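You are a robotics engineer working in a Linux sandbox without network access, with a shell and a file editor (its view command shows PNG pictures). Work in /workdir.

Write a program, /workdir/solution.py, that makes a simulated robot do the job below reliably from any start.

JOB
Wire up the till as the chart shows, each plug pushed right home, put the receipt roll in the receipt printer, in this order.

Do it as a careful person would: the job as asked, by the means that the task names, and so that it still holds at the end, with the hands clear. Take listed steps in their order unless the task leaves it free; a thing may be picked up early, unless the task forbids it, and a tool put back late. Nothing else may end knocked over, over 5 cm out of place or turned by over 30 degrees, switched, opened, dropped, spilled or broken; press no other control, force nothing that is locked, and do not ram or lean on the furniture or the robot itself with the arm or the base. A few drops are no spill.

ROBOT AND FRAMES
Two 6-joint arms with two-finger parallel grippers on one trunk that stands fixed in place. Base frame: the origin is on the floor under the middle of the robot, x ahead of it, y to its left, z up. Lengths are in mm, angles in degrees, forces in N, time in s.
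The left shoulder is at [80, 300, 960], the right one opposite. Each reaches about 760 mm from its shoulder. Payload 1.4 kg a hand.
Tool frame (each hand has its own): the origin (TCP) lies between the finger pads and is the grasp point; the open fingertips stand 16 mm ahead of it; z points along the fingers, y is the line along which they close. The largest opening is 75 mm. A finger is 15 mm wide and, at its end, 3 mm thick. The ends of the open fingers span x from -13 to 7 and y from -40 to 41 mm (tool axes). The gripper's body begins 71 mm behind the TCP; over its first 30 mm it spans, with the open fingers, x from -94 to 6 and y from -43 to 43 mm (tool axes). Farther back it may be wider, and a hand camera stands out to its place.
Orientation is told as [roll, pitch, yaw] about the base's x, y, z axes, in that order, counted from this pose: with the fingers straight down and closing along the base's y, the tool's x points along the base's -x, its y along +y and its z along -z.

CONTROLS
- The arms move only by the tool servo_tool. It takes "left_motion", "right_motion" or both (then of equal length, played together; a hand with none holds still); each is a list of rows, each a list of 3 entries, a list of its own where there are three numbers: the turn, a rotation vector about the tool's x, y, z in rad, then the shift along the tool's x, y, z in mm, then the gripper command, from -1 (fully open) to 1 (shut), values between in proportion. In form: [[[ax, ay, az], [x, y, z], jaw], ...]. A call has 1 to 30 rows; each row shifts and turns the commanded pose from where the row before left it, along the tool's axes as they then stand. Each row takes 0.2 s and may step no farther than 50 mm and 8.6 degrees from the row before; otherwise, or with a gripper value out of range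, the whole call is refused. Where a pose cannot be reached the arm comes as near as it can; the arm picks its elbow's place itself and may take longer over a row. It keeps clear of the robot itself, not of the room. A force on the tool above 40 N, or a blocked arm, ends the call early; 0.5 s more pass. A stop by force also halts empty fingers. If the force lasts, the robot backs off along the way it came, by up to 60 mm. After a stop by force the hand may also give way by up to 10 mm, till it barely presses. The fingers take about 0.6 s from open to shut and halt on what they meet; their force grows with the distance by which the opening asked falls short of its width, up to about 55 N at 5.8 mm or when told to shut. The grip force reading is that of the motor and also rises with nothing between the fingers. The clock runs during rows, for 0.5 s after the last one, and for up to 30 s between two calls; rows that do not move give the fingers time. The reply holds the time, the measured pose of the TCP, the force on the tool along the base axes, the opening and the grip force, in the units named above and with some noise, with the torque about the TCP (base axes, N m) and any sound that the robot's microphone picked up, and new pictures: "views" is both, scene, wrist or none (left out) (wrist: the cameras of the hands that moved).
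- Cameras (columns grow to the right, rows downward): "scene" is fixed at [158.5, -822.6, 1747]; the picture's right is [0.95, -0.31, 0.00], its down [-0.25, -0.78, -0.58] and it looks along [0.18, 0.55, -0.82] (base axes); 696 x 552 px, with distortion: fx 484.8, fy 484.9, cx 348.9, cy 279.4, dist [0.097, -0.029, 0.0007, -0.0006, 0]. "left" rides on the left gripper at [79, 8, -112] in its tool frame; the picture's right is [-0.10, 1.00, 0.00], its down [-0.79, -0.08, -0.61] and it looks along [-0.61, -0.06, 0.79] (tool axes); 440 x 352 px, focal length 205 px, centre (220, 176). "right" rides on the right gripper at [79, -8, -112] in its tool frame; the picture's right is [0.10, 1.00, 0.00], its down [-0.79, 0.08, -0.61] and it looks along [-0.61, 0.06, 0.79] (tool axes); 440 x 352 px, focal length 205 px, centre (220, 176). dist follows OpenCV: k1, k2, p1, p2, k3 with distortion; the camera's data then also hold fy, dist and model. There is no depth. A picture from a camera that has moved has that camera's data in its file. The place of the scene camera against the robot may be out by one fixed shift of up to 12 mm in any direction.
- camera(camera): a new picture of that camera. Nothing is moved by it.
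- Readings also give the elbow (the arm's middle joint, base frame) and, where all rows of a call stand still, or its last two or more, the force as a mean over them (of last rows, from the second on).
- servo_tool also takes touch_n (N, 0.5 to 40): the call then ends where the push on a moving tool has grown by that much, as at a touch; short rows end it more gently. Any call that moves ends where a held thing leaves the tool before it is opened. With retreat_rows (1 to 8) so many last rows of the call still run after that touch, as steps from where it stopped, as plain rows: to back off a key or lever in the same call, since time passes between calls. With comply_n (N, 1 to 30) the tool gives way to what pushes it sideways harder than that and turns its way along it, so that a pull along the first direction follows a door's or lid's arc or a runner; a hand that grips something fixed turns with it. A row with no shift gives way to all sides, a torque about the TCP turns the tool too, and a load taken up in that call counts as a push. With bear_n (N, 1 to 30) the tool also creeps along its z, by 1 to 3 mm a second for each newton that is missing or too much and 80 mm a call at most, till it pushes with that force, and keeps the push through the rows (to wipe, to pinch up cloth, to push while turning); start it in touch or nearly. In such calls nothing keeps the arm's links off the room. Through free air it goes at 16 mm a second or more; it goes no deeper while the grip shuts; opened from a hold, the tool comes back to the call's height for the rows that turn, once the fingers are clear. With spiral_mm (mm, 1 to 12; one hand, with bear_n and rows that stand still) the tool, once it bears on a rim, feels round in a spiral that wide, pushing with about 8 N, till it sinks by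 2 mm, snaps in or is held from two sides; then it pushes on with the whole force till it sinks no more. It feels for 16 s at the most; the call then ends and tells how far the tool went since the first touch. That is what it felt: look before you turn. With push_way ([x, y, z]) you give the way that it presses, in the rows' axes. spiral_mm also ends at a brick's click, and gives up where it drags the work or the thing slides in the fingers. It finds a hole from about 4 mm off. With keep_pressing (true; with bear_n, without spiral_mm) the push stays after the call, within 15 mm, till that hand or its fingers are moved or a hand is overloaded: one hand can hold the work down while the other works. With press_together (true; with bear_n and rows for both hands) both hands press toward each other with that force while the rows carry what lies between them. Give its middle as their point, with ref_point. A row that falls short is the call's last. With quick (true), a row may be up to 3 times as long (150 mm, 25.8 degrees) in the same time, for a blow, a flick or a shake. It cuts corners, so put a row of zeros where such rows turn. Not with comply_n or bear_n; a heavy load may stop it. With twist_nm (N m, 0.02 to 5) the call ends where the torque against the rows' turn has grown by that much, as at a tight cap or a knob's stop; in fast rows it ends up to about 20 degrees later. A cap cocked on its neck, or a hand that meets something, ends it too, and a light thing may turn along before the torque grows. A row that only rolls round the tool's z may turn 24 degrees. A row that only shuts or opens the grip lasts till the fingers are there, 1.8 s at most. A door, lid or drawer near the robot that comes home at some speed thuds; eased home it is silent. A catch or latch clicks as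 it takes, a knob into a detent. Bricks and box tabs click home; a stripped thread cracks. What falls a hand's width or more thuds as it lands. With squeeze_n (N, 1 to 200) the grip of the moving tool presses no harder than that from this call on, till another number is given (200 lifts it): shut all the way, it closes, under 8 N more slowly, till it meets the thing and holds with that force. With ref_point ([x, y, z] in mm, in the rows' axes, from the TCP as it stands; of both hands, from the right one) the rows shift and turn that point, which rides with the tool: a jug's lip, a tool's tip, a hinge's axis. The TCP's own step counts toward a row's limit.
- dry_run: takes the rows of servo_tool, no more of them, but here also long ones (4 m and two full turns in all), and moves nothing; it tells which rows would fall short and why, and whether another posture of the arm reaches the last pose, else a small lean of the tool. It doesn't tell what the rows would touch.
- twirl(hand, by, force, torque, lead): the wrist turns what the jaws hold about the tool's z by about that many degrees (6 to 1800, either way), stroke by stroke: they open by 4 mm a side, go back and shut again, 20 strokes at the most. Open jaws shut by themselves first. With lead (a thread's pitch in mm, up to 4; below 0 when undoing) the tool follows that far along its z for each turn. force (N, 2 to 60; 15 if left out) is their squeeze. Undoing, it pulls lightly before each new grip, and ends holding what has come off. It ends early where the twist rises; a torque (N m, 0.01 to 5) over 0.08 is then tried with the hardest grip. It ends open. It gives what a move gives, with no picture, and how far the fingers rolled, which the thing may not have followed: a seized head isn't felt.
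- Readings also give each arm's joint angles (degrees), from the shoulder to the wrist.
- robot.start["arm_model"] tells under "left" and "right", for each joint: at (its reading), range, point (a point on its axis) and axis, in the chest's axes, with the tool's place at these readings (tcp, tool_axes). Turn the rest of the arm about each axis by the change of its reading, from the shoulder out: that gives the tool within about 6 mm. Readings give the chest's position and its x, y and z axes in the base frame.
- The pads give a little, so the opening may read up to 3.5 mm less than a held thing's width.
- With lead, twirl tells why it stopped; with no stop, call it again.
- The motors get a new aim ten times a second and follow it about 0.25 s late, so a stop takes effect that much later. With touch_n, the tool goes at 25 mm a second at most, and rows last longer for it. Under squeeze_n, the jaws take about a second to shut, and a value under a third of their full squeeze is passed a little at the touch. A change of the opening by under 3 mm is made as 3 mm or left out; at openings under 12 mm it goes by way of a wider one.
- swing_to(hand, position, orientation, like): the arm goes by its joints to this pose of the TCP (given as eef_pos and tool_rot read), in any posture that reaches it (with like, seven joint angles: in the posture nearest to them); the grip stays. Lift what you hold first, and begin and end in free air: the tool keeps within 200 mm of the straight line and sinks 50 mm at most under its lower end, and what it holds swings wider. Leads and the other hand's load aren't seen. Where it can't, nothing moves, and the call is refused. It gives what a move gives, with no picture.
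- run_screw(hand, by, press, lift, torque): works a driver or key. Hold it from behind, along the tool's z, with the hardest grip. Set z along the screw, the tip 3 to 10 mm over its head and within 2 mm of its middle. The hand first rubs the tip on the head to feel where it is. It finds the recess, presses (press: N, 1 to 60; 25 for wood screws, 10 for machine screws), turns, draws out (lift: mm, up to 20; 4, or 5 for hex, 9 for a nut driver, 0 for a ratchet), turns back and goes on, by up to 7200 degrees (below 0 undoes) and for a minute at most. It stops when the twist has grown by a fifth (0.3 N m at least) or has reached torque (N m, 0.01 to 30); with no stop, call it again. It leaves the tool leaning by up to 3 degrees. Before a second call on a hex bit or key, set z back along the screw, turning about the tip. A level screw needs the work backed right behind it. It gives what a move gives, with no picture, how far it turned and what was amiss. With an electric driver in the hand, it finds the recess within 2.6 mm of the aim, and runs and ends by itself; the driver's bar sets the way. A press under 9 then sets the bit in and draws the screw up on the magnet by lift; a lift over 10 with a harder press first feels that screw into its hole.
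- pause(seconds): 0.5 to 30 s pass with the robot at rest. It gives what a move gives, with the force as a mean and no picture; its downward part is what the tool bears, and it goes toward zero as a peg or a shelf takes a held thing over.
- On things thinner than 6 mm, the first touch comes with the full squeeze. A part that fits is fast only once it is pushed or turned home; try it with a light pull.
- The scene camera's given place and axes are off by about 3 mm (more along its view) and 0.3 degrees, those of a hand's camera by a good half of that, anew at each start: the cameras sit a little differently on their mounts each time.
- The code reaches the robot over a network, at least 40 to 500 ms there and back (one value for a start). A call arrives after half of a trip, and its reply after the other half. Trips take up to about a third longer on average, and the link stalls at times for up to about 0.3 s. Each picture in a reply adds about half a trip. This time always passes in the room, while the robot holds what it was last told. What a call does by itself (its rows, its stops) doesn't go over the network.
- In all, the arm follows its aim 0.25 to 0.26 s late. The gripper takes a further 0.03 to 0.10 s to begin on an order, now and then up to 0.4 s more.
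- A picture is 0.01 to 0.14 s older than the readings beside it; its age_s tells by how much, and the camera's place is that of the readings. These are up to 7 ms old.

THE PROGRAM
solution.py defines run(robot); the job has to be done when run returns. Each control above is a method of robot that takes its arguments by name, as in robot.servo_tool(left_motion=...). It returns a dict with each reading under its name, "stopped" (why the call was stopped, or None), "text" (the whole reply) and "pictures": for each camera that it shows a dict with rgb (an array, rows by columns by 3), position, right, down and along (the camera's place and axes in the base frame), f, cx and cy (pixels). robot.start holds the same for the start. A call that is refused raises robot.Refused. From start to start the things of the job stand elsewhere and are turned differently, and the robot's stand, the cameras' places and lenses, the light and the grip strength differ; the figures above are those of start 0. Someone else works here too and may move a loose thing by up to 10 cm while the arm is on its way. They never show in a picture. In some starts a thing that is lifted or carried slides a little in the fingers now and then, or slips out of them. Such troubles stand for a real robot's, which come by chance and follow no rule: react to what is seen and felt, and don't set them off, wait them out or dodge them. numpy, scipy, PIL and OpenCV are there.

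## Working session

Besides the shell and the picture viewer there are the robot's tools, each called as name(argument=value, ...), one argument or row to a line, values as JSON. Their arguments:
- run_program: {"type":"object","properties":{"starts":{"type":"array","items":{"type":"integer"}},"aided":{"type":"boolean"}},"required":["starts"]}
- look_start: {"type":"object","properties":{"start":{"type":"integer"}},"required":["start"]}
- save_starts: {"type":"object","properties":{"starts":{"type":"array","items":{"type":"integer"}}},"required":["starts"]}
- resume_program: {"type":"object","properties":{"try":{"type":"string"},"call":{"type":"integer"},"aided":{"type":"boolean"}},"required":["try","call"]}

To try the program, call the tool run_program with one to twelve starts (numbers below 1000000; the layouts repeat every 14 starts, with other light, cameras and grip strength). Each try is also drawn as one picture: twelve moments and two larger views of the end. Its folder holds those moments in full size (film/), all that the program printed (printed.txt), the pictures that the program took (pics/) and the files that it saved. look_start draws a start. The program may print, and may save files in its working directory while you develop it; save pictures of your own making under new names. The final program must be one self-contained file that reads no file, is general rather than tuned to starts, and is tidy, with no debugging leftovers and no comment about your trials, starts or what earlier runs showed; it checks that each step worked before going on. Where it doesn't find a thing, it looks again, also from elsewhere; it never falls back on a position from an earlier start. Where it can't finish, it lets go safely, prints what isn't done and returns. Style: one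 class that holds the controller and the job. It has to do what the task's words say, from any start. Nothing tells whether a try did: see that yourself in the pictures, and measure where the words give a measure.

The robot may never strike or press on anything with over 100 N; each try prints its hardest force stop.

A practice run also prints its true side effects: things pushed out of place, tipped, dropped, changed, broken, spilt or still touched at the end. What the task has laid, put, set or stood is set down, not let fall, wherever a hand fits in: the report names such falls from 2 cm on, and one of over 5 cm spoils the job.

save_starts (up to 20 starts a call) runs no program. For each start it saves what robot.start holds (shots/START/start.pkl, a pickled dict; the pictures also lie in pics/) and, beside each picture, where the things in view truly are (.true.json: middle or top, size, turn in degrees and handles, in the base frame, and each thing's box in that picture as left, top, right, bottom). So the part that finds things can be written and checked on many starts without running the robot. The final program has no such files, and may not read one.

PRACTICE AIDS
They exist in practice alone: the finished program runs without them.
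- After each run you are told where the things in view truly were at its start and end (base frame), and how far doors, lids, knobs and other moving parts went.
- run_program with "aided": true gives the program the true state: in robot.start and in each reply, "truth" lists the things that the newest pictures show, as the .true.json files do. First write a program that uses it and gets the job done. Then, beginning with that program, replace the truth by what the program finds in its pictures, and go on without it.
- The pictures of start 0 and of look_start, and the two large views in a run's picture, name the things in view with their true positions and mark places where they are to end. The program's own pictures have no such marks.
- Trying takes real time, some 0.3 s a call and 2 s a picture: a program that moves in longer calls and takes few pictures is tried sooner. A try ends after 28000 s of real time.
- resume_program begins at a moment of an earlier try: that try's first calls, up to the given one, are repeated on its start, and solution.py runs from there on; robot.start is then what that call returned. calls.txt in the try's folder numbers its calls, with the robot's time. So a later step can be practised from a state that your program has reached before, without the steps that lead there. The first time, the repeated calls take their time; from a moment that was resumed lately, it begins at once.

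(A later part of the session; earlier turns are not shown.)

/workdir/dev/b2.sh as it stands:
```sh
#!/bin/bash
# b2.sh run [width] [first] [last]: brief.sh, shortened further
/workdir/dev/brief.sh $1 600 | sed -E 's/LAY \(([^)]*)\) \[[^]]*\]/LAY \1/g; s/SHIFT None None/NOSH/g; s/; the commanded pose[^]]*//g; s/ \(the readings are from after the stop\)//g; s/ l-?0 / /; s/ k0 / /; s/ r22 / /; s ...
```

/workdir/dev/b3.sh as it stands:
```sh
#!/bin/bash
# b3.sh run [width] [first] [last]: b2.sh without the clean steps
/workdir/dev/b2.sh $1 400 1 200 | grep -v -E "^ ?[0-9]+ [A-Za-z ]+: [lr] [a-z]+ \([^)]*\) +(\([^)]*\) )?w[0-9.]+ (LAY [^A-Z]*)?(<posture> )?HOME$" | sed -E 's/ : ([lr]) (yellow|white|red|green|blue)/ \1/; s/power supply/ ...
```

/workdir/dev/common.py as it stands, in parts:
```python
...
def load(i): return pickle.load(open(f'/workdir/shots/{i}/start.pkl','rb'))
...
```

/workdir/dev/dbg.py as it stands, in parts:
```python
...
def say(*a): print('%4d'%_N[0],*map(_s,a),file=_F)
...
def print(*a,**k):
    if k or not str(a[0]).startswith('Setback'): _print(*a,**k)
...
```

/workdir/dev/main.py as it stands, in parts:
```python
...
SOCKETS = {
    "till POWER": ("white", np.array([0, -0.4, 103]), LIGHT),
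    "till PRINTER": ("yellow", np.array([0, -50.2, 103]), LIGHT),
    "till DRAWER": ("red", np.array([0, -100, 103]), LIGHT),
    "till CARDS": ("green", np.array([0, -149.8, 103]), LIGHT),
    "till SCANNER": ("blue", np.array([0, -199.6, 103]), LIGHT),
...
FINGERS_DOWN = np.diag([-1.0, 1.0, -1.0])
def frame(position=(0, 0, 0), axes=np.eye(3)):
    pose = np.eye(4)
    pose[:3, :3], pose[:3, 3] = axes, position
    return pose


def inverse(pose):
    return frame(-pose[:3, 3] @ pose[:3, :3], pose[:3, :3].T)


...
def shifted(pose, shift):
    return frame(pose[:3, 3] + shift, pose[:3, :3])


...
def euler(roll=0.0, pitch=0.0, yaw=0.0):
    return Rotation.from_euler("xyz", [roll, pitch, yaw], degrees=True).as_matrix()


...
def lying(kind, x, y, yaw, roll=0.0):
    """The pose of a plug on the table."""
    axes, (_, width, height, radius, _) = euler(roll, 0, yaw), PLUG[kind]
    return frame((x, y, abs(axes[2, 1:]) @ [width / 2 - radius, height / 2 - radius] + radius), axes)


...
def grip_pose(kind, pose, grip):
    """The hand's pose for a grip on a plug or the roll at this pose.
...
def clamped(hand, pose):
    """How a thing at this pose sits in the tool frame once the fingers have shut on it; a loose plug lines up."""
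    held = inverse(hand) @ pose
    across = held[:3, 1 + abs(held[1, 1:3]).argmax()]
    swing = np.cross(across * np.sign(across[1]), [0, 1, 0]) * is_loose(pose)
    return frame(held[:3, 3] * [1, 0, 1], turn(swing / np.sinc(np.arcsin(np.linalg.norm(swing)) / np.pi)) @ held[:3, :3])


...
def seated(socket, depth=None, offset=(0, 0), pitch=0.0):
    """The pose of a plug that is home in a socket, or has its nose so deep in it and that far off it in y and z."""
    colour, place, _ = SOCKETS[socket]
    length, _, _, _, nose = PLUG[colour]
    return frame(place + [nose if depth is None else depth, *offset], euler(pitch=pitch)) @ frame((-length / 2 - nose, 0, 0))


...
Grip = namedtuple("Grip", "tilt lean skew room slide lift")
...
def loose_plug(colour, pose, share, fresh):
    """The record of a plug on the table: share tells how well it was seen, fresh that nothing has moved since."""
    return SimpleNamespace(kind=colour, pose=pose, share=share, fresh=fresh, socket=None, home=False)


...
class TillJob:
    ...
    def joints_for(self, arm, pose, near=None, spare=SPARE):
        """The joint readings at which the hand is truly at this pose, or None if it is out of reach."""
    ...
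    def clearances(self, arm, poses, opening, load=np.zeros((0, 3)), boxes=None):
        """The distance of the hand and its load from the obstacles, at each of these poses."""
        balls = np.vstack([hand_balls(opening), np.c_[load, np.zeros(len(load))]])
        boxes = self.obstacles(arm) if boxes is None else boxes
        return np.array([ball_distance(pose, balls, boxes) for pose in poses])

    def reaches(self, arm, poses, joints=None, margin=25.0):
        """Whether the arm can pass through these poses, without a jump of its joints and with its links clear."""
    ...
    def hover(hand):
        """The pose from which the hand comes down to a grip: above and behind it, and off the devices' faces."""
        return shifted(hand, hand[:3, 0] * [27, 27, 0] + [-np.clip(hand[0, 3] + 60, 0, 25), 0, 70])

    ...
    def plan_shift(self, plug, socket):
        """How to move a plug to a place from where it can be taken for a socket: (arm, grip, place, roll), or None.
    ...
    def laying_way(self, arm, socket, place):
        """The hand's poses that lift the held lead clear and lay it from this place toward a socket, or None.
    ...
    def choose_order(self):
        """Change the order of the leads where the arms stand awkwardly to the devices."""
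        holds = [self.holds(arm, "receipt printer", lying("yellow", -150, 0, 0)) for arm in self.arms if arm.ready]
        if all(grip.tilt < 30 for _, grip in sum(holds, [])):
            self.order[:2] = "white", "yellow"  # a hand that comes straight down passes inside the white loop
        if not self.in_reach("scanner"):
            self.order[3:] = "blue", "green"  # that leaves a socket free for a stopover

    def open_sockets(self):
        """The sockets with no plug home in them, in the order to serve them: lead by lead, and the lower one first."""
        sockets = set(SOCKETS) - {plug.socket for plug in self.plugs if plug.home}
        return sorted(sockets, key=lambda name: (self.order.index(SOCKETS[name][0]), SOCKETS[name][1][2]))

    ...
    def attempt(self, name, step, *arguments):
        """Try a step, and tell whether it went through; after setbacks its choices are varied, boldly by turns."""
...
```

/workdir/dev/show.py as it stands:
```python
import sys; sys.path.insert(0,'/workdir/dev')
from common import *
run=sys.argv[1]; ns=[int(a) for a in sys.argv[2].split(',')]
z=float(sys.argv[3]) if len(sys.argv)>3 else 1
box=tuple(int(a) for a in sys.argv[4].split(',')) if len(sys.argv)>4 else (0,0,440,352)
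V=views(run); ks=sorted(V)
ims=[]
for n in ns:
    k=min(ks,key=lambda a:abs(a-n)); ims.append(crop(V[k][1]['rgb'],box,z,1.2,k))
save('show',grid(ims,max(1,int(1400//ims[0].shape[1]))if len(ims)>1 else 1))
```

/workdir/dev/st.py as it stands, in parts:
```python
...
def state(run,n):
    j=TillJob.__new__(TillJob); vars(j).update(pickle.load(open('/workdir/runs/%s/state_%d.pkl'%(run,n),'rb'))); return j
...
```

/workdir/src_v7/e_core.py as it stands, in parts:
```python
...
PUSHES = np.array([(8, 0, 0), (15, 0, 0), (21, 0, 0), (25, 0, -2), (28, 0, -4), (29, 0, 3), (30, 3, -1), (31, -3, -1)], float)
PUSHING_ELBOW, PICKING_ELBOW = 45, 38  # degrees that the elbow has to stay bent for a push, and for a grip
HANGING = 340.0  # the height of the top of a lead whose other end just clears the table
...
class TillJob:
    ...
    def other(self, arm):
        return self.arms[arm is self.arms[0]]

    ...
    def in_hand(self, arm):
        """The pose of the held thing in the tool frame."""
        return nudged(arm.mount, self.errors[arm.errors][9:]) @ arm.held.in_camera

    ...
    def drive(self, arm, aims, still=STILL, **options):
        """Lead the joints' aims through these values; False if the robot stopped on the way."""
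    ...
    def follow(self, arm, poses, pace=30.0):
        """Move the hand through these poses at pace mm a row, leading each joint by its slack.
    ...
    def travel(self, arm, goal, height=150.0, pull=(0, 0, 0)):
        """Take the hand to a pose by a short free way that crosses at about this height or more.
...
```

```bash
cd /workdir; cat dev/st.py; ls runs/044_start247/*.pkl runs/046_start233/*.pkl; dev/b3.sh 046_start233 170 1 14; dev/b3.sh 046_start9 170 1 14
```

```text
from t3 import *
CAMERA=(82,0,-116)
import pickle,traceback
def state(run,n):
    j=TillJob.__new__(TillJob); vars(j).update(pickle.load(open('/workdir/runs/%s/state_%d.pkl'%(run,n),'rb'))); return j
def hand6(T):
    T=T@frame(axes=FINGERS_DOWN); return np.r_[T[:3,3],Rotation.from_matrix(T[:3,:3]).as_euler('xyz',degrees=True)].round(1)
runs/044_start247/log.pkl
runs/044_start247/state_56.pkl
runs/046_start233/log.pkl
runs/046_start233/state_122.pkl
runs/046_start233/state_166.pkl
runs/046_start233/state_176.pkl
runs/046_start233/state_185.pkl
runs/046_start233/state_230.pkl
runs/046_start233/state_240.pkl
runs/046_start233/state_36.pkl
runs/046_start233/state_80.pkl
 20 drawer l (-71 -458/-88) (t48.5 s-10) w15.1 LAY -110 -374/-70 SB sits askew in the fingers
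 71 DRAWER l (-101 -405/-48)  SB otherface NOSH
 82 DRAWER l (-16 -160 40/0) (t48.5 s-10) w14.9 <pop'> LAY -110 -374/-70 HOME
 113 DRAWER l (-104 -410/-48) (t43 k-12 s-3) SB otherface NOSH
 124 DRAWER l (-16 -160 40/0) (t48.5 s-7) w15.1 <pop'> LAY -110 -364/-70 HOME SH(-70 -347/-60)
 155 drawer l (-118 -347/-60) (t20 r12 s0) SB otherface SH(-70 -347/-90) 145.00
 168 drawer r (-118 -347/-60)R90 (t0 l-34 k160 r12 s0) SB is not where it was
 176 drawer l (-119 -347/-62) (t48.5 r12 s-3) SB otherface NOSH
 187 drawer l (-16 -100 103/0) (t43 s-7) w15.1 <pop'> LAY -110 -364/-70 HOME
 221 drawer l (-113 -362/-64) (t48.5 k-12 r12 s-7) SB otherface SH(-195 -338/-125) 145.00
 232 drawer r (-112 -368/-65)R90 (t0 l-34 k160 r12 s0) SB is not where it was
 240 END 745.40 real 393 cpu 52 {'drawer': 8, 'DRAWER': 4, 'red': 3}
 20 drawer l (-71 -458/-88) (t48.5 s-10) SB missed
 42 drawer l (-70 -462/-87) (t48.5 s-3) SB missed
 64 drawer l (-70 -462/-88) (t48.5 r12 s-3) SB missed
 86 drawer l (-70 -462/-87) (t48.5 s-7) SB missed
 108 drawer l (-70 -462/-87) (t48.5 s-3) SB missed
 130 drawer l (-70 -462/-87) (t48.5 s-3) SB missed
 152 drawer l (-70 -462/-87) (t48.5 r12 s-3) SB missed
 172 END 452.50 real 152 cpu 27 {'drawer': 8}
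```

```bash
cd /workdir; grep -n -E "WORK|look|SETBACK|!!" runs/046_start9/dbg.txt | sed -n 8,26p | cut -c1-170; python - <<'E'
import pickle
L=pickle.load(open('/workdir/runs/046_start9/log.pkl','rb'))
n=0
for k,a,r in L:
    if k in('view','drive','start'): continue
    n+=1
    if 'squeeze_n' in a and n<100: print(n,a['squeeze_n'],r['left_width'],r['left_finger_force'],r['left_force'],r['left_eef_pos'])
E
```

```text
9:  18   look l marks 6 [-149.1 -19.9 165.9 0.4 0.2 -0.3] corr [-0.3 -1.5 1.7]
11:  20   look l marks 6 [-140.0 -294.3 167.6 -4.9 -2.7 0.0] corr [0.5 5.4 5.0]
13:  20 WORK cash drawer : l red (-71 -458 6 / -88) (t48.5 l0 k0 r22 s-10 u0)
14:  22   look l marks 0 [-72.0 -423.5 85.2 0.1 -48.2 -87.9] corr [0.1 0.1 -0.2]
15:  26   look l marks 0 [-69.8 -444.1 30.4 -0.4 -48.0 -90.2] corr [-0.1 -0.0 -0.1]
16:  33   look l marks 0 [-67.3 -449.5 54.6 1.8 -50.5 -93.5] corr [-0.1 0.1 -0.2]
17:  38 SETBACK cash drawer : the fingers missed a red plug [0.0, 2.4]
18:  42   look l marks 2 [-133.4 -299.3 173.5 0.4 -42.4 -67.8] corr [1.0 2.2 -0.5]
20:  42 WORK cash drawer : l red (-70 -462 5 / -87) (t48.5 l0 k0 r22 s-3 u0)
21:  44   look l marks 0 [-66.7 -436.5 106.4 1.7 -51.4 -88.5] corr [0.1 0.1 -0.1]
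22:  48   look l marks 0 [-66.3 -449.5 41.8 0.4 -49.3 -90.8] corr [-0.1 -0.0 -0.1]
23:  55   look l marks 0 [-67.5 -455.8 50.0 1.4 -50.2 -92.5] corr [-0.1 0.1 -0.2]
24:  60 SETBACK cash drawer : the fingers missed a red plug [0.0, 2.4]
25:  64   look l marks 2 [-132.8 -303.2 174.8 0.3 -43.0 -67.8] corr [0.1 0.6 0.6]
27:  64 WORK cash drawer : l red (-70 -462 5 / -88) (t48.5 l0 k0 r12 s-3 u0)
28:  66   look l marks 0 [-68.4 -440.5 112.9 2.3 -52.1 -89.7] corr [0.2 -0.2 0.1]
29:  70   look l marks 0 [-68.5 -448.6 36.8 -0.3 -48.6 -90.3] corr [0.0 0.0 0.0]
30:  77   look l marks 0 [-66.5 -456.9 55.0 2.2 -50.7 -93.8] corr [-0.1 -0.1 -0.1]
31:  82 SETBACK cash drawer : the fingers missed a red plug [0.0, 2.4]
37 12 0.0 1.6 [-14.7, 4.2, 1.8] [700.7, 44.9, 812.5]
38 200 0.0 1.4 [-15.3, 5.0, 1.4] [700.9, 44.8, 812.6]
59 12 0.0 10.8 [-1.7, 0.0, 1.2] [706.3, 38.0, 809.5]
60 200 0.0 10.4 [-1.9, -0.1, 1.2] [706.2, 37.9, 809.3]
81 12 0.0 31.3 [-6.9, 2.2, 1.4] [708.3, 38.9, 815.2]
82 200 0.0 30.9 [-7.3, 2.9, 1.7] [708.3, 38.8, 815.1]
```

```bash
cd /workdir; python - <<'E'
import pickle,numpy as np
np.set_printoptions(precision=1,suppress=True,linewidth=200)
L=pickle.load(open('/workdir/runs/046_start9/log.pkl','rb'))
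n=0
for k,a,r in L:
    if k=='drive' and 21<=a['n']<=37: print(a['n'],a['rows'],'aim',a['a'],'q-aim',a['q']-a['a'],F)
    if k in('view','drive','start'): continue
    F=r.get('left_force')
print(L[0][2]['arm_model']['left']['range'])
E
python dev/show.py 046_start9 26,33 1.5 2>&1 | tail -1; cd dev; python show.py 046_start9 26,33 1.5
```

```text
21 19 aim [ 17.2  61.6  57.8  10.2  69.6 -19.4] q-aim [ 0.3 -1.5 -0.3  1.1  0.9  0.6] [0.7, -0.7, 3.2]
22 0 aim [ 17.2  61.4  57.9  10.2  69.6 -19.4] q-aim [ 0.3 -1.4 -0.5  1.   0.9  0.6] [-1.2, -1.0, 2.4]
23 4 aim [ 18.   73.3  42.2  14.5  68.  -21.1] q-aim [-0.2 -0.3 -0.5  0.2  1.   0.9] [-10.5, 3.2, 1.3]
24 8 aim [ 18.   74.1  44.3  11.7  68.  -21.1] q-aim [-0.2 -0.4 -0.6  0.3  0.9  0.7] [6.0, -1.0, 1.1]
25 8 aim [ 18.   74.1  44.3  11.7  68.  -21.1] q-aim [-0.2 -0.5 -1.3  1.3  0.8  0.7] [3.3, -1.0, 1.3]
26 0 aim [ 18.   74.3  44.2  11.9  68.1 -21. ] q-aim [-0.2 -0.7 -1.2  1.1  0.8  0.7] [3.5, -0.3, 1.1]
27 8 aim [ 17.9  77.3  41.1  10.4  68.2 -22.3] q-aim [-0.3 -2.1  0.   1.  -0.9  0.6] [-6.5, 1.2, 2.3]
28 8 aim [ 17.9  77.3  41.1  10.4  68.2 -22.3] q-aim [-0.2 -2.6  0.  -0.2 -0.8  0.6] [3.2, 0.0, 1.5]
29 8 aim [ 17.9  77.3  41.1  10.4  68.2 -22.3] q-aim [-0.4 -2.7  2.7 -1.3 -0.8  0.6] [-10.9, 2.7, 0.8]
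30 2 aim [ 17.9  71.9  40.7  15.8  68.2 -21. ] q-aim [-0.4 -2.9  5.1 -5.2 -0.9 -0.7] [6.2, -1.6, -1.4]
31 8 aim [ 17.9  74.8  42.8  13.   66.8 -22.3] q-aim [-0.4 -4.8  3.4 -2.1  0.3  0.3] [-4.7, 1.5, 1.5]
32 8 aim [ 17.9  74.8  42.8  13.   66.8 -22.3] q-aim [-0.4 -4.   1.6 -1.1  0.7  0.6] [-3.6, 0.5, 2.2]
33 0 aim [ 17.9  73.8  43.7  12.2  66.9 -22.4] q-aim [-0.3 -3.   0.8 -0.4  0.7  0.7] [-3.2, 1.2, 2.0]
34 8 aim [ 17.9  77.8  40.   11.   68.  -22.6] q-aim [-0.3 -2.5  0.5  0.2 -0.9  0.7] [-3.8, 1.3, 2.4]
35 8 aim [ 17.9  77.8  40.   11.   68.  -22.6] q-aim [-0.3 -3.1  2.2 -1.  -0.7  0.9] [-6.0, 2.1, 1.7]
36 8 aim [ 17.9  77.8  40.   11.   68.  -22.6] q-aim [-0.4 -4.8  3.4 -2.1 -1.   0.7] [-9.9, 3.9, 1.7]
37 0 aim [ 17.9  78.8  39.   12.   68.  -22.6] q-aim [-0.3 -5.4  4.3 -4.1 -0.8  0.6] [-14.7, 4.2, 1.8]
[[-148.0, 173.0], [-88.0, 118.0], [0.0, 0.0], [2.0, 175.0], [-88.0, 88.0], [2.0, 178.0], [-118.0, 118.0]]
```

View /workdir/runs/046_start9/film/06_201s.png

```text
The path /workdir/runs/046_start9/film/06_201s.png does not exist. Please provide a valid path.
```

```bash
cd /workdir; ls runs/046_start9/film; python - <<'E'
import pickle,numpy as np
L=pickle.load(open('/workdir/runs/046_start9/log.pkl','rb'))
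n=0;t=0
for k,a,r in L:
    if k in('view','drive','start'): continue
    n+=1
    if 22<=n<=38: print(n,'rows',len(a.get('left_motion',[])),'dt %.1f'%(r['time']-t),r['left_eef_pos'],r['left_tool_rot'],r['left_elbow'],r['left_moment'])
    if n==36: print(r['text'][:900])
    t=r['time']
E
```

```text
00_0s.png
01_26s.png
02_51s.png
03_77s.png
04_104s.png
05_134s.png
06_161s.png
07_205s.png
08_259s.png
09_326s.png
10_383s.png
11_453s.png
22 rows 1 dt 0.9 [668.8, 64.2, 851.9] [5.2, -53.7, -48.3] [297.0, 224.9, 1092.0] [0.04, 0.11, 0.06]
23 rows 7 dt 2.4 [689.1, 50.2, 808.5] [5.2, -53.5, -50.6] [319.1, 216.9, 1037.9] [0.01, 0.02, 0.05]
24 rows 11 dt 2.9 [687.4, 50.6, 793.7] [5.2, -53.5, -50.8] [320.1, 216.1, 1034.0] [0.06, 0.12, 0.15]
25 rows 12 dt 3.1 [687.5, 50.5, 797.7] [5.0, -53.4, -50.7] [320.0, 217.0, 1035.0] [0.04, 0.1, 0.08]
26 rows 1 dt 1.0 [687.4, 50.4, 797.6] [5.0, -53.4, -50.7] [320.0, 217.0, 1035.0] [0.04, 0.11, 0.14]
27 rows 11 dt 3.0 [694.3, 46.3, 797.2] [7.5, -55.3, -54.6] [322.1, 215.8, 1026.9] [0.01, 0.12, 0.04]
28 rows 11 dt 2.9 [699.1, 44.7, 806.5] [9.5, -56.6, -56.2] [321.9, 216.0, 1030.0] [-0.04, 0.13, -0.03]
29 rows 11 dt 2.9 [692.8, 47.9, 792.2] [7.8, -55.5, -54.7] [321.9, 217.1, 1030.1] [-0.01, 0.1, 0.02]
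30 rows 6 dt 1.9 [694.5, 47.4, 837.9] [10.0, -57.2, -56.5] [314.1, 219.1, 1055.1] [-0.01, -0.09, -0.05]
31 rows 11 dt 2.9 [690.0, 48.5, 823.5] [8.5, -55.9, -55.6] [315.0, 219.2, 1051.0] [0.03, 0.11, 0.08]
32 rows 11 dt 2.9 [692.0, 48.8, 822.7] [8.2, -55.7, -54.9] [317.1, 218.9, 1047.1] [0.04, 0.04, 0.08]
33 rows 1 dt 0.9 [691.9, 48.8, 822.5] [8.2, -55.7, -54.9] [317.1, 218.9, 1047.1] [-0.01, 0.04, 0.08]
34 rows 11 dt 3.1 [697.1, 46.0, 801.3] [8.3, -55.9, -55.4] [321.9, 216.9, 1026.9] [-0.01, 0.08, 0.02]
35 rows 11 dt 2.9 [695.5, 46.4, 799.0] [8.2, -55.9, -55.1] [321.9, 216.9, 1029.0] [-0.06, 0.13, 0.0]
36 rows 11 dt 2.9 [698.5, 45.4, 813.9] [10.1, -57.3, -57.0] [319.9, 218.1, 1037.0] [-0.08, 0.1, -0.08]
time: 100.1
left_eef_pos: [698.5, 45.4, 813.9]
left_tool_rot: [10.1, -57.3, -57.0]
left_force: [-9.9, 3.9, 1.7]
left_mean force: [-9.71, 3.34, 2.29]
left_moment: [-0.08, 0.1, -0.08]
left_width: 38.4
left_finger_force: 0.1
left_joint angles: [17.6, 73.0, 0.0, 43.3, 9.0, 67.1, -21.9]
left_elbow: [319.9, 218.1, 1037.0]
right_eef_pos: [273.3, -594.0, 940.1]
right_tool_rot: [-0.8, 0.4, 2.4]
right_force: [-2.3, 3.3, -0.6]
right_mean force: [-2.24, 2.58, -0.47]
right_moment: [0.01, -0.05, -0.05]
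right_width: 2.4
right_finger_force: 0.0
right_joint angles: [-48.3, 26.1, 0.0, 81.5, 72.0, 90.8, -50.7]
right_elbow: [150.9, -401.8, 1196.9]
left joints allow a turn about the tool's z of: [90.0, -140.0]
chest position: [-0.1, -0.1, 959.9]
chest axes: [[1.0, 0.0, 0.0], [0.0, 1.0, 0.0], [0.0, 0.0, 1.0]]
37 rows 6 dt 4.1 [700.7, 44.9, 812.5] [11.1, -57.7, -57.7] [319.8, 216.9, 1035.0] [-0.06, -0.03, -0.01]
38 rows 6 dt 1.9 [700.9, 44.8, 812.6] [11.1, -57.7, -57.8] [319.8, 216.9, 1035.0] [-0.1, -0.05, -0.05]
```

```bash
cd /workdir; cat > dev/elb2.py <<'E'
import pickle,glob,numpy as np
np.set_printoptions(precision=1,suppress=True,linewidth=200)
rows=[]
for f in sorted(glob.glob('/workdir/runs/04[2-6]_start*/log.pkl')+glob.glob('/workdir/runs/035_start*/log.pkl')):
    try: L=pickle.load(open(f,'rb'))
    except Exception: continue
    for k,a,r in L:
        if k=='drive' and a['rows']==8 and a['a'][2]<56:
            d=a['q']-a['a']; rows.append((a['a'][2],a['a'][1],np.abs(d[1:4]).max(),f.split('/')[3],a['n'],a['arm'][0]))
import collections
B=collections.defaultdict(list)
for r in rows: B[int(r[0]//2*2)].append(r)
for b in sorted(B):
    v=np.array([r[2] for r in B[b]]); print(b,len(v),'median %.1f p90 %.1f'%(np.median(v),np.percentile(v,90)),'>2.6:',collections.Counter((r[3][1:3]+'_'+r[3][9:]+r[5],int(r[1]//5*5)) for r in B[b] if r[2]>2.6).most_common(4))
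E
python dev/elb2.py
```

```text
30 6 median 2.0 p90 4.2 >2.6: [(('46_9l', 80), 2)]
32 3 median 3.5 p90 3.7 >2.6: [(('46_9l', 80), 2)]
34 4 median 2.5 p90 3.7 >2.6: [(('44_23l', 75), 1), (('46_9l', 80), 1)]
36 22 median 4.0 p90 5.3 >2.6: [(('46_9l', 75), 13), (('46_9l', 80), 6)]
38 28 median 3.2 p90 5.0 >2.6: [(('46_9l', 75), 18), (('35_51r', 75), 4)]
40 17 median 3.5 p90 5.0 >2.6: [(('46_9l', 75), 12), (('35_37l', 75), 1)]
42 8 median 2.4 p90 4.2 >2.6: [(('46_9l', 70), 3)]
44 23 median 1.4 p90 2.5 >2.6: [(('43_9l', 70), 1), (('43_9l', 75), 1)]
46 22 median 1.5 p90 2.3 >2.6: [(('35_37l', 75), 1)]
48 34 median 1.6 p90 2.0 >2.6: []
50 31 median 1.5 p90 2.1 >2.6: [(('42_247l', 70), 2)]
52 30 median 1.4 p90 1.8 >2.6: []
54 15 median 1.4 p90 1.9 >2.6: []
```

```bash
cd /workdir/dev; cat > wr1.py <<'E'
from st import *
j=state('042_start233',336); arm=j.arms[0]
j.plugs=[p for p in j.plugs if p.socket and p.kind!='blue']
j.arms[1].rest=j.joints_for(j.arms[1],inverse(j.till)@frame((280,-580,940),FINGERS_DOWN))
allp=j.plugs
for so in ('till SCANNER','till CARDS','cash drawer'):
    j.plugs=[p for p in allp if p.kind!=SOCKETS[so][0]]
    for tilt in (43,20):
        kind=SOCKETS[so][0]; pose=lying(kind,-150,0,0); ih=clamped(grip_pose(kind,pose,Grip(tilt,0,0,22,-3,0)),pose)
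        for depth,above in ((-50,0),(-50,25),(-75,0)):
            out=[]
            for yaw in (0,15,30,45):
                best=None
                for roll in (0,15,30,45,60,75):
                    p=seated(so,depth,(0,above))@frame(axes=euler(roll,0,yaw))@inverse(ih)
                    if j.reaches(arm,[p]) and j.clearances(arm,[p],17)[0]>12: best=roll
                out.append((yaw,best))
            print(so,tilt,depth,above,out)
E
OMP_NUM_THREADS=1 python wr1.py; cd ..; python - <<'E'
import pickle,glob
for f in sorted(glob.glob('/workdir/runs/04[3-6]_start*/log.pkl')):
    L=pickle.load(open(f,'rb')); out=[]
    for k,a,r in L:
        if k=='servo_tool' and a.get('squeeze_n')==12:
            arm='left' if 'left_motion' in a else 'right'; e=r[arm+'_joint angles'][3]
            if e<52: out.append('%s%d(w%.0f)'%(arm[0],e,r[arm+'_width']))
    print(f.split('/')[3],*out[:9])
E
```

```text
till SCANNER 43 -50 0 [(0, 30), (15, 15), (30, 0), (45, None)]
till SCANNER 43 -50 25 [(0, 30), (15, 15), (30, 0), (45, None)]
till SCANNER 43 -75 0 [(0, 30), (15, 15), (30, 0), (45, None)]
till SCANNER 20 -50 0 [(0, 15), (15, 15), (30, 0), (45, 0)]
till SCANNER 20 -50 25 [(0, 15), (15, 15), (30, 0), (45, 0)]
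till SCANNER 20 -75 0 [(0, 15), (15, 15), (30, 15), (45, 0)]
till CARDS 43 -50 0 [(0, 45), (15, 30), (30, 15), (45, 0)]
till CARDS 43 -50 25 [(0, 45), (15, 30), (30, 15), (45, 0)]
till CARDS 43 -75 0 [(0, 45), (15, 30), (30, 15), (45, None)]
till CARDS 20 -50 0 [(0, 30), (15, 15), (30, 15), (45, 15)]
till CARDS 20 -50 25 [(0, 30), (15, 15), (30, 15), (45, 0)]
till CARDS 20 -75 0 [(0, 30), (15, 15), (30, 15), (45, 15)]
cash drawer 43 -50 0 [(0, 45), (15, 30), (30, 15), (45, 15)]
cash drawer 43 -50 25 [(0, 45), (15, 30), (30, 15), (45, None)]
cash drawer 43 -75 0 [(0, 45), (15, 30), (30, 15), (45, None)]
cash drawer 20 -50 0 [(0, None), (15, None), (30, None), (45, None)]
cash drawer 20 -50 25 [(0, 0), (15, None), (30, None), (45, 0)]
cash drawer 20 -75 0 [(0, 30), (15, 30), (30, 15), (45, 0)]
043_start23 l50(w16)
043_start233 l47(w16)
043_start247 l49(w16)
043_start9 l46(w15) l51(w3)
044_start23 l45(w15)
044_start247 l46(w16)
045_start23
045_start233
045_start247
045_start9
046_start23 l45(w15) l51(w1)
046_start233 l49(w16)
046_start247 l46(w15)
046_start9 l43(w0) l34(w0) l35(w0) l42(w0) l41(w0) l41(w0) l41(w0)
```

```bash
cd /workdir/dev; cat > wr2.py <<'E'
from st import *
j=state('042_start233',236); j.boldness=0
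j.plugs=[p for p in j.plugs if p.kind!='blue']
plug=loose_plug('blue',lying('blue',-178,-522,-99),.9,True); j.plugs.append(plug)
print([ (a.name,a.ready,a.parked,a.rest.round()) for a in j.arms])
for k in j.litter: print(k,j.litter[k].sum(),end='; ')
print()
arm=j.arms[1]
for tilt in (0,20,35,50):
  for skew in (0,20,-20,180,160,200):
    g=Grip(tilt,0,skew,22,0,0); h=grip_pose('blue',plug.pose,g); q=j.joints_for(arm,h)
    way=[h,shifted(h,[0,0,30]),j.hover(h)]
    if q is not None: print(tilt,skew,q.round(),j.reaches(arm,way),j.clearances(arm,way,39).min().round())
    else: print(tilt,skew,None,end='; ')
print(j.plan_shift(plug,'till SCANNER')[1:])
E
OMP_NUM_THREADS=1 python wr2.py
```

```text
[('left', True, True, array([-45.,  25.,  82.,  66.,  89., -49.])), ('right', True, False, array([-48.,  26.,  82.,  72.,  90., -51.]))]
white 5291.0; yellow 0.0; red 0.0; green 1121.0; blue 487.0; felt 0.0; edge 17600.0; 
0 0 None; 0 20 None; 0 -20 None; 0 180 None; 0 160 None; 0 200 None; 20 0 None; 20 20 None; 20 -20 None; 20 180 None; 20 160 None; 20 200 None; 35 0 None; 35 20 None; 35 -20 None; 35 180 None; 35 160 None; 35 200 None; 50 0 None; 50 20 None; 50 -20 None; 50 180 None; 50 160 None; 50 200 None; (Grip(tilt=50, lean=0, skew=20, room=14, slide=-45, lift=0), array([[  -0.16,    0.99,    0.  , -195.  ],
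       [  -0.99,   -0.16,   -0.  , -402.  ],
       [  -0.  ,    0.  ,    1.  ,    5.5 ],
       [   0.  ,    0.  ,    0.  ,    1.  ]]), 0)
```

```bash
cd /workdir; sed -i 's/PUSHING_ELBOW, PICKING_ELBOW = 45, 38/PUSHING_ELBOW, PICKING_ELBOW = 45, 44/' src/e_core.py; cat > dev/x_lay9.py <<'E'
PAR=[None]
def brief(j):
    r=j.robot.camera(camera='scene')
    T=r['truth']; T=T['things'] if isinstance(T,dict) else T
    T=sorted([t for t in T if t['name']=='blue plug'],key=lambda t:t['centre'][2])
    if not T or (len(T)==1 and T[0]['centre'][2]>830): return '-'
    t=T[0]
    return '%d/%d'%((t['yaw']+45+180)%360-180,t['foot_top_z'][1]-740)
def _lay_out(self, arm, socket):
    plug=arm.held
    if plug.kind!='blue': return _old_lay(self,arm,socket)
    far = loose_plug(plug.kind, None, 0.5, fresh=False)
    self.plugs = [other for other in self.plugs if other.kind != plug.kind or other is plug]
    x,wring=PAR[0]
    for s in (0,15,30,50):
        far.pose = lying(plug.kind, x, SOCKETS[socket][1][1] - (325 + 0.55 * x - s), -70)
        way=self.laying_way(arm, socket, far.pose)
        if way:
            self.plugs.append(far); arm.parked=False
            self.follow(arm, way[:3], 25); self.drive(arm, [], still=12); out=[brief(self)]
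            self.follow(arm, way[3:], 18); out.append(brief(self))
            if wring:
                for roll in (60,52,45,38,30,22,15):
                    pose=seated(socket,wring[0],wring[1:])@frame(axes=euler(roll))@inverse(self.in_hand(arm))
                    if self.reaches(arm,[pose]) and self.clearances(arm,[pose],arm.width)[0]>12:
                        try: self.travel(arm,pose,pose[2,3]-10); out+=['roll',roll,brief(self)]; break
                        except Setback: continue
            say('EXP lay',x,s,wring,*out)
            return socket
    say('EXP noway',x)
    return socket
_old_lay=TillJob.lay_out; TillJob.lay_out=_lay_out
def experiment(j):
    j.attempt("till", j.find_till)
    j.choose_order()
    j.attempt("search", j.search, lambda: len(j.plugs) == len(SOCKETS))
    pars=[(-185,None),(-185,(-50,0,15)),(-185,(-50,50,30)),(-185,(-30,80,40)),(-166,(-50,50,30)),(-135,(-40,60,35))]
    j.order=['red','blue','green','yellow','white']
    PAR[0]=pars[0]
    while not [p for p in j.plugs if p.kind=='blue' and p.home]:
        so=j.open_sockets()[0]
        if j.setbacks[so]>6: return
        j.setbacks[so]+=0.1; j.attempt(so,j.work_on,so)
    for par in pars[1:]+[None]:
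        fast=[p for p in j.plugs if p.kind=='blue' and p.socket]
        if not fast: say('EXP lost'); return
        say('EXP far',brief(j))
        if par:
            PAR[0]=par
            for _ in range(2):
                if j.attempt('x',j.lay_anew,fast[0]): break
                if not fast[0].socket: break
E
./build.sh x_lay9.py
```

```text
(no output)
```

run_program(
  starts=[247,23,233,9,37,51],
  aided=true,
)

```text
start 247: the program ran to its end; ended at 833 s after 316 calls; force stops 0; side effects: none; picture: runs/047_start247/film.png
truly, at the start (base frame, mm): white lead middle [303.0, 418.0, 744.0]; white plug middle [393.0, 269.0, 746.0], turned -146.0 degrees; white plug middle [222.0, 572.0, 746.0], turned 30.0 degrees; yellow lead middle [284.0, 453.0, 743.0]; yellow plug middle [433.0, 362.0, 747.0], turned -122.0 degrees; yellow plug middle [136.0, 546.0, 747.0], turned 55.0 degrees; red lead middle [571.0, 170.0, 743.0]; red plug middle [447.0, 295.0, 747.0], turned 45.0 degrees; red plug middle [694.0, 46.0, 747.0], turned -135.0 degrees; green lead middle [472.0, 138.0, 743.0]; green plug middle [339.0, 250.0, 745.0], turned 50.0 degrees; green plug middle [605.0, 27.0, 745.0], turned -130.0 degrees; blue lead middle [573.0, 72.0, 743.0]; blue plug middle [471.0, 214.0, 745.0], turned 34.0 degrees; blue plug middle [664.0, -74.0, 745.0], turned -146.0 degrees; receipt roll middle [159.0, 619.0, 769.0], turned 45.0 degrees
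truly, at the end (base frame, mm): white lead middle [303.0, 418.0, 744.0]; white plug middle [393.0, 269.0, 746.0], turned -146.0 degrees; white plug middle [222.0, 572.0, 746.0], turned 30.0 degrees; yellow lead middle [284.0, 453.0, 743.0]; yellow plug middle [433.0, 362.0, 747.0], turned -122.0 degrees; yellow plug middle [136.0, 546.0, 747.0], turned 55.0 degrees; red lead middle [427.0, 263.0, 796.0]; red plug middle [481.0, 340.0, 843.0], turned -45.0 degrees; red plug middle [524.0, 297.0, 780.0], turned -45.0 degrees; green plug middle [557.0, 86.0, 745.0], turned -152.0 degrees; blue lead middle [498.0, 160.0, 777.0]; blue plug middle [581.0, 39.0, 748.0], turned -91.0 degrees; blue plug middle [551.0, 268.0, 843.0], turned -45.0 degrees; receipt roll middle [159.0, 619.0, 769.0], turned 45.0 degrees; receipt printer top [368.0, 552.0, 780.0], turned -45.0 degrees

start 23: the program ran to its end; ended at 741 s after 248 calls; force stops 0; side effects: none; picture: runs/047_start23/film.png
truly, at the start (base frame, mm): white lead middle [303.0, 418.0, 744.0]; white plug middle [393.0, 269.0, 746.0], turned -146.0 degrees; white plug middle [222.0, 572.0, 746.0], turned 30.0 degrees; yellow lead middle [284.0, 453.0, 743.0]; yellow plug middle [433.0, 362.0, 747.0], turned -122.0 degrees; yellow plug middle [136.0, 546.0, 747.0], turned 55.0 degrees; red lead middle [571.0, 170.0, 743.0]; red plug middle [447.0, 295.0, 747.0], turned 45.0 degrees; red plug middle [694.0, 46.0, 747.0], turned -135.0 degrees; green lead middle [472.0, 138.0, 743.0]; green plug middle [339.0, 250.0, 745.0], turned 50.0 degrees; green plug middle [605.0, 27.0, 745.0], turned -130.0 degrees; blue lead middle [573.0, 72.0, 743.0]; blue plug middle [471.0, 214.0,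 745.0], turned 34.0 degrees; blue plug middle [664.0, -74.0, 745.0], turned -146.0 degrees; receipt roll middle [159.0, 619.0, 769.0], turned 45.0 degrees
truly, at the end (base frame, mm): white lead middle [303.0, 418.0, 744.0]; white plug middle [393.0, 269.0, 746.0], turned -146.0 degrees; yellow lead middle [284.0, 453.0, 743.0]; yellow plug middle [433.0, 362.0, 747.0], turned -122.0 degrees; yellow plug middle [136.0, 546.0, 747.0], turned 55.0 degrees; red lead middle [500.0, 225.0, 776.0]; red plug middle [613.0, 105.0, 748.0], turned -131.0 degrees; red plug middle [481.0, 340.0, 843.0], turned -45.0 degrees; green lead middle [461.0, 121.0, 743.0]; green plug middle [343.0, 237.0, 745.0], turned 31.0 degrees; green plug middle [604.0, 27.0, 746.0], turned -126.0 degrees; blue lead middle [570.0, 73.0, 743.0]; blue plug middle [469.0, 215.0, 745.0], turned 32.0 degrees; blue plug middle [663.0, -73.0, 745.0], turned -149.0 degrees

start 233: the program ran to its end; ended at 847 s after 293 calls; force stops 0; side effects: none; picture: runs/047_start233/film.png
truly, at the start (base frame, mm): white lead middle [303.0, 418.0, 744.0]; white plug middle [393.0, 269.0, 746.0], turned -146.0 degrees; white plug middle [222.0, 572.0, 746.0], turned 30.0 degrees; yellow lead middle [284.0, 453.0, 743.0]; yellow plug middle [433.0, 362.0, 747.0], turned -122.0 degrees; yellow plug middle [136.0, 546.0, 747.0], turned 55.0 degrees; red lead middle [571.0, 170.0, 743.0]; red plug middle [447.0, 295.0, 747.0], turned 45.0 degrees; red plug middle [694.0, 46.0, 747.0], turned -135.0 degrees; green lead middle [472.0, 138.0, 743.0]; green plug middle [339.0, 250.0, 745.0], turned 50.0 degrees; green plug middle [605.0, 27.0, 745.0], turned -130.0 degrees;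 blue lead middle [573.0, 72.0, 743.0]; blue plug middle [471.0, 214.0, 745.0], turned 34.0 degrees; blue plug middle [664.0, -74.0, 745.0], turned -146.0 degrees; receipt roll middle [159.0, 619.0, 769.0], turned 45.0 degrees
truly, at the end (base frame, mm): white lead middle [303.0, 418.0, 744.0]; white plug middle [393.0, 269.0, 746.0], turned -146.0 degrees; white plug middle [222.0, 572.0, 746.0], turned 30.0 degrees; yellow lead middle [284.0, 453.0, 743.0]; yellow plug middle [433.0, 362.0, 747.0], turned -122.0 degrees; yellow plug middle [136.0, 546.0, 747.0], turned 55.0 degrees; red lead middle [430.0, 259.0, 793.0]; red plug middle [481.0, 340.0, 843.0], turned -45.0 degrees; red plug middle [524.0, 297.0, 780.0], turned -45.0 degrees; green lead middle [454.0, 190.0, 743.0]; green plug middle [304.0, 272.0, 745.0], turned 61.0 degrees; green plug middle [570.0, 76.0, 745.0], turned -151.0 degrees; blue lead middle [505.0, 153.0, 778.0]; blue plug middle [593.0, 31.0, 748.0], turned -96.0 degrees; blue plug middle [550.0, 268.0, 843.0], turned -45.0 degrees; receipt roll middle [159.0, 619.0, 769.0], turned 45.0 degrees

start 9: the program ran to its end; ended at 985 s after 369 calls; force stops 0; side effects: none; picture: runs/047_start9/film.png
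truly, at the start (base frame, mm): white lead middle [303.0, 418.0, 744.0]; white plug middle [393.0, 269.0, 746.0], turned -146.0 degrees; white plug middle [222.0, 572.0, 746.0], turned 30.0 degrees; yellow lead middle [284.0, 453.0, 743.0]; yellow plug middle [433.0, 362.0, 747.0], turned -122.0 degrees; yellow plug middle [136.0, 546.0, 747.0], turned 55.0 degrees; red lead middle [571.0, 170.0, 743.0]; red plug middle [447.0, 295.0, 747.0], turned 45.0 degrees; red plug middle [694.0, 46.0, 747.0], turned -135.0 degrees; green lead middle [472.0, 138.0, 743.0]; green plug middle [339.0, 250.0, 745.0], turned 50.0 degrees; green plug middle [605.0, 27.0, 745.0], turned -130.0 degrees; blue lead middle [573.0, 72.0, 743.0]; blue plug middle [471.0, 214.0, 745.0], turned 34.0 degrees; blue plug middle [664.0, -74.0, 745.0], turned -146.0 degrees; receipt roll middle [159.0, 619.0, 769.0], turned 45.0 degrees
truly, at the end (base frame, mm): white lead middle [303.0, 418.0, 744.0]; white plug middle [393.0, 269.0, 746.0], turned -146.0 degrees; white plug middle [222.0, 572.0, 746.0], turned 30.0 degrees; yellow lead middle [284.0, 453.0, 743.0]; yellow plug middle [433.0, 362.0, 747.0], turned -122.0 degrees; yellow plug middle [136.0, 546.0, 747.0], turned 55.0 degrees; red lead middle [434.0, 254.0, 793.0]; red plug middle [481.0, 340.0, 843.0], turned -45.0 degrees; red plug middle [524.0, 297.0, 780.0], turned -45.0 degrees; green lead middle [461.0, 152.0, 743.0]; green plug middle [328.0, 258.0, 745.0], turned 43.0 degrees; green plug middle [596.0, 47.0, 745.0], turned -132.0 degrees; blue lead middle [495.0, 150.0, 780.0]; blue plug middle [574.0, 26.0, 745.0], turned -120.0 degrees; blue plug middle [550.0, 268.0, 843.0], turned -45.0 degrees; receipt roll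 middle [159.0, 619.0, 769.0], turned 45.0 degrees

start 37: the program ran to its end; ended at 939 s after 338 calls; force stops 0; side effects: none; picture: runs/047_start37/film.png
truly, at the start (base frame, mm): white lead middle [303.0, 418.0, 744.0]; white plug middle [393.0, 269.0, 746.0], turned -146.0 degrees; yellow lead middle [284.0, 453.0, 743.0]; yellow plug middle [433.0, 362.0, 747.0], turned -122.0 degrees; yellow plug middle [136.0, 546.0, 747.0], turned 55.0 degrees; red lead middle [571.0, 170.0, 743.0]; red plug middle [447.0, 295.0, 747.0], turned 45.0 degrees; red plug middle [694.0, 46.0, 747.0], turned -135.0 degrees; green lead middle [472.0, 138.0, 743.0]; green plug middle [339.0, 250.0, 745.0], turned 50.0 degrees; green plug middle [605.0, 27.0, 745.0], turned -130.0 degrees; blue lead middle [573.0, 72.0, 743.0]; blue plug middle [471.0, 214.0, 745.0], turned 34.0 degrees; blue plug middle [664.0, -74.0, 745.0], turned -146.0 degrees; receipt roll middle [159.0, 619.0, 769.0], turned 45.0 degrees
truly, at the end (base frame, mm): white lead middle [303.0, 418.0, 744.0]; white plug middle [393.0, 269.0, 746.0], turned -146.0 degrees; white plug middle [222.0, 572.0, 746.0], turned 30.0 degrees; yellow lead middle [284.0, 453.0, 743.0]; yellow plug middle [433.0, 362.0, 747.0], turned -122.0 degrees; yellow plug middle [136.0, 546.0, 747.0], turned 55.0 degrees; red lead middle [430.0, 259.0, 793.0]; red plug middle [481.0, 340.0, 843.0], turned -45.0 degrees; red plug middle [524.0, 297.0, 780.0], turned -45.0 degrees; green lead middle [441.0, 133.0, 743.0]; green plug middle [328.0, 257.0, 745.0], turned 30.0 degrees; green plug middle [587.0, 41.0, 745.0], turned -117.0 degrees; blue lead middle [496.0, 148.0, 780.0]; blue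 plug middle [570.0, 17.0, 745.0], turned -126.0 degrees; blue plug middle [550.0, 268.0, 843.0], turned -45.0 degrees; receipt roll middle [159.0, 619.0, 769.0], turned 45.0 degrees

start 51: the program ran to its end; ended at 804 s after 302 calls; force stops 0; side effects: none; picture: runs/047_start51/film.png
truly, at the start (base frame, mm): white lead middle [303.0, 418.0, 744.0]; white plug middle [393.0, 269.0, 746.0], turned -146.0 degrees; white plug middle [222.0, 572.0, 746.0], turned 30.0 degrees; yellow lead middle [284.0, 453.0, 743.0]; yellow plug middle [433.0, 362.0, 747.0], turned -122.0 degrees; yellow plug middle [136.0, 546.0, 747.0], turned 55.0 degrees; red lead middle [571.0, 170.0, 743.0]; red plug middle [447.0, 295.0, 747.0], turned 45.0 degrees; red plug middle [694.0, 46.0, 747.0], turned -135.0 degrees; green lead middle [472.0, 138.0, 743.0]; green plug middle [339.0, 250.0, 745.0], turned 50.0 degrees; green plug middle [605.0, 27.0, 745.0], turned -130.0 degrees; blue lead middle [573.0, 72.0, 743.0]; blue plug middle [471.0, 214.0, 745.0], turned 34.0 degrees; blue plug middle [664.0, -74.0, 745.0], turned -146.0 degrees; receipt roll middle [159.0, 619.0, 769.0], turned 45.0 degrees
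truly, at the end (base frame, mm): white lead middle [303.0, 418.0, 744.0]; white plug middle [393.0, 269.0, 746.0], turned -146.0 degrees; white plug middle [222.0, 572.0, 746.0], turned 30.0 degrees; yellow lead middle [284.0, 453.0, 743.0]; yellow plug middle [433.0, 362.0, 747.0], turned -122.0 degrees; yellow plug middle [136.0, 546.0, 747.0], turned 55.0 degrees; red lead middle [433.0, 256.0, 793.0]; red plug middle [481.0, 340.0, 843.0], turned -45.0 degrees; red plug middle [524.0, 297.0, 780.0], turned -45.0 degrees; green lead middle [432.0, 187.0, 743.0]; green plug middle [289.0, 284.0, 745.0], turned 52.0 degrees; green plug middle [561.0, 77.0, 745.0], turned -139.0 degrees; blue lead middle [496.0, 156.0, 779.0]; blue plug middle [576.0, 32.0, 748.0], turned -99.0 degrees; blue plug middle [550.0, 268.0, 843.0], turned -45.0 degrees; receipt roll middle [159.0, 619.0, 769.0], turned 45.0 degrees
```

```bash
cd /workdir; for s in 247 23 233 9 37 51; do echo == $s; grep -E "EXP|SETBACK x|WORK scanner" runs/047_start$s/dbg.txt | grep -v '16 -200' | cut -c6-260 | sed -E 's/EXP //; s/WORK scanner : //; s/ \(t.*//' | paste -sd' ' | sed 's/ lay/\nlay/g' | head -8; done
```

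```text
== 247
l blue (-178 -523 6 / -100) l blue (-214 -386 6 / -127)
lay -185 0 None 110/103 113/11 far -73/17
lay -185 0 (-50, 0, 15) 111/102 108/11 roll 38 -75/17 far -88/17
lay -185 0 (-50, 50, 30) 112/90 108/11 roll 45 -85/11 far -84/11
lay -185 0 (-30, 80, 40) 112/102 109/11 roll 52 -90/11 far -85/11
lay -166 0 (-50, 50, 30) 113/74 111/11 roll 45 -91/17 far -60/17
lay -135 15 (-40, 60, 35) 113/74 110/11 roll 45 -99/17 far -46/17
== 23

== 233
l blue (-178 -522 7 / -99) l blue (-204 -415 5 / -120)
lay -185 0 None 109/109 89/11 far -92/17
lay -185 0 (-50, 0, 15) 112/104 89/11 roll 30 -80/17 far -93/17
lay -185 0 (-50, 50, 30) 110/98 103/11 roll 45 -83/11 far -85/11
lay -185 0 (-30, 80, 40) 111/107 108/11 roll 45 -90/11 far -85/11
lay -166 0 (-50, 50, 30) 113/71 110/11 roll 45 -90/17 far -60/17
lay -135 15 (-40, 60, 35) 112/78 110/11 roll 45 -103/17 far -51/17
== 9
l blue (-177 -523 6 / -100) l blue (-192 -372 6 / -94)
lay -185 0 None 118/99 106/13 far -88/11
lay -185 0 (-50, 0, 15) 122/98 105/14 roll 30 -77/11 far -90/11
lay -185 0 (-50, 50, 30) 122/100 105/15 roll 45 -90/11 far -91/11
lay -185 0 (-30, 80, 40) 125/99 106/12 roll 45 -96/11 far -90/11
lay -166 0 (-50, 50, 30) 126/69 107/11 roll 45 -87/11 far -84/11
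lay -135 30 (-40, 60, 35) 126/69 114/11 roll 45 -84/11 far -75/11
== 37
l blue (-178 -523 6 / -100) l blue (-195 -402 6 / -96)
lay -185 0 None 118/96 103/13 far -91/11
lay -185 0 (-50, 0, 15) 122/102 107/16 roll 38 -78/11 far -93/11
lay -185 0 (-50, 50, 30) 122/95 107/11 roll 45 -90/11 far -89/11
lay -185 0 (-30, 80, 40) 124/100 108/11 roll 52 -98/11 far -91/11
lay -166 0 (-50, 50, 30) 126/69 108/13 roll 45 -87/11 far -83/11
lay -135 15 (-40, 60, 35) 126/69 111/11 roll 45 -89/11 far -81/11
== 51
l blue (-177 -523 6 / -100) l blue (-198 -411 6 / -118)
lay -185 0 None 111/105 99/11 far -86/17
lay -185 0 (-50, 0, 15) 109/100 100/11 roll 38 -78/11 far -91/11
lay -185 0 (-50, 50, 30) 114/100 107/11 roll 45 -86/11 far -85/11
lay -185 0 (-30, 80, 40) 116/100 109/11 roll 52 -94/11 far -86/11
lay -166 0 (-50, 50, 30) 117/76 111/11 roll 45 -84/11 far -81/11
lay -135 15 (-40, 60, 35) 117/75 111/11 roll 45 -83/20 far -54/17
```

```bash
cd /workdir; for s in 23 247 233 9 37 51; do echo == $s; dev/b3.sh 047_start$s 170 1 14 | grep -i drawer; done; grep LAY runs/047_start23/dbg.txt
```

```text
== 23
 48 DRAWER l (-85 -323/-26)  SB otherface NOSH
 59 DRAWER l (-16 -160 40/0) (t48.5 s-10) w15.0 <pop'> LAY -110 -374/-70 HOME
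 92 DRAWER l (-103 -433/-90)  SB otherface NOSH
 105 DRAWER l (-16 -160 40/0) (t48.5 s-7) w15.0 <pop'> LAY -110 -364/-70 HOME
 137 drawer l (-100 -362/-101) (t48.5 s-10) SB otherface SH(-102 -366/-104) 145.00
 148 drawer l (-102 -366/-104)R90 (t0 l26 k-20 s0) w14.1
 164 drawer l (-98 -360/-109) (t48.5 s-3) SB otherface NOSH
 175 drawer l (-16 -100 103/0)  w15.0 <pop'> LAY -110 -364/-70 HOME SH(-96 -349/-106)
 205 drawer l (-121 -349/-106) (t20 s0 u7.7) SB otherface NOSH
 218 drawer l (-16 -100 103/0) (t48.5 s-3) w15.0 <pop'> LAY -110 -314/-70 HOME
 248 END 741.30 real 417 cpu 69 {'drawer': 6, 'DRAWER': 4, 'red': 4}
== 247
 47 DRAWER l (-95 -414/-62)  w15.2 SB sits askew in the fingers
 70 DRAWER l (-67 -355/-48)  w15.2 HOME SH(-195 -403/-100)
 316 END 832.60 real 473 cpu 51 {'DRAWER': 1}
== 233
 48 DRAWER l (-92 -408/-65)  w15.1 HOME SH(-195 -402/-99)
== 9
 20 drawer l (-70 -458/-89) (t48.5 s-10) SB missed
 42 drawer l (-70 -462/-88) (t48.5 k12 s-3) SB missed
 64 drawer l (-71 -462/-85) (t48.5 s-7) w14.9 LAY -110 -374/-70 HOME SH(-194 -386/-95)
 92 DRAWER l (-169 -446/-95) (t35 l10 s0 u7.7) SB missed SH(-195 -396/-91)
 107 DRAWER l (-170 -426/-91) (t35 s0 u7.7) w14.6
 124 DRAWER l (-198 -394/-90)  w14.9 HOME SH(-195 -373/-100)
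 369 END 984.70 real 549 cpu 66 {'drawer': 2, 'DRAWER': 2}
== 37
 48 DRAWER l (-71 -370/-43)  SB otherface NOSH
 61 DRAWER l (-16 -160 40/0) (t48.5 s-10) w15.0 <pop'> LAY -110 -374/-70 HOME
 92 DRAWER l (-103 -382/-58) (t48.5 s-3) w15.0 HOME SH(-195 -403/-100)
 338 END 938.10 real 557 cpu 56 {'DRAWER': 2, 'red': 1}
== 51
 55 DRAWER l (-79 -393/-52)  w15.2 HOME SH(-195 -403/-100)
  29 LAY (-110 -374 7 / -70) [421, 0, -40, -50]
  72 LAY (-110 -374 7 / -70) [421, 0, -40, -50]
 118 LAY (-110 -364 7 / -70) [421, 0, -40, -25]
 186 LAY (-110 -364 7 / -70) [421, 0, -40, -50]
 230 LAY (-110 -314 7 / -70) [421, 0, -40, -25]
```

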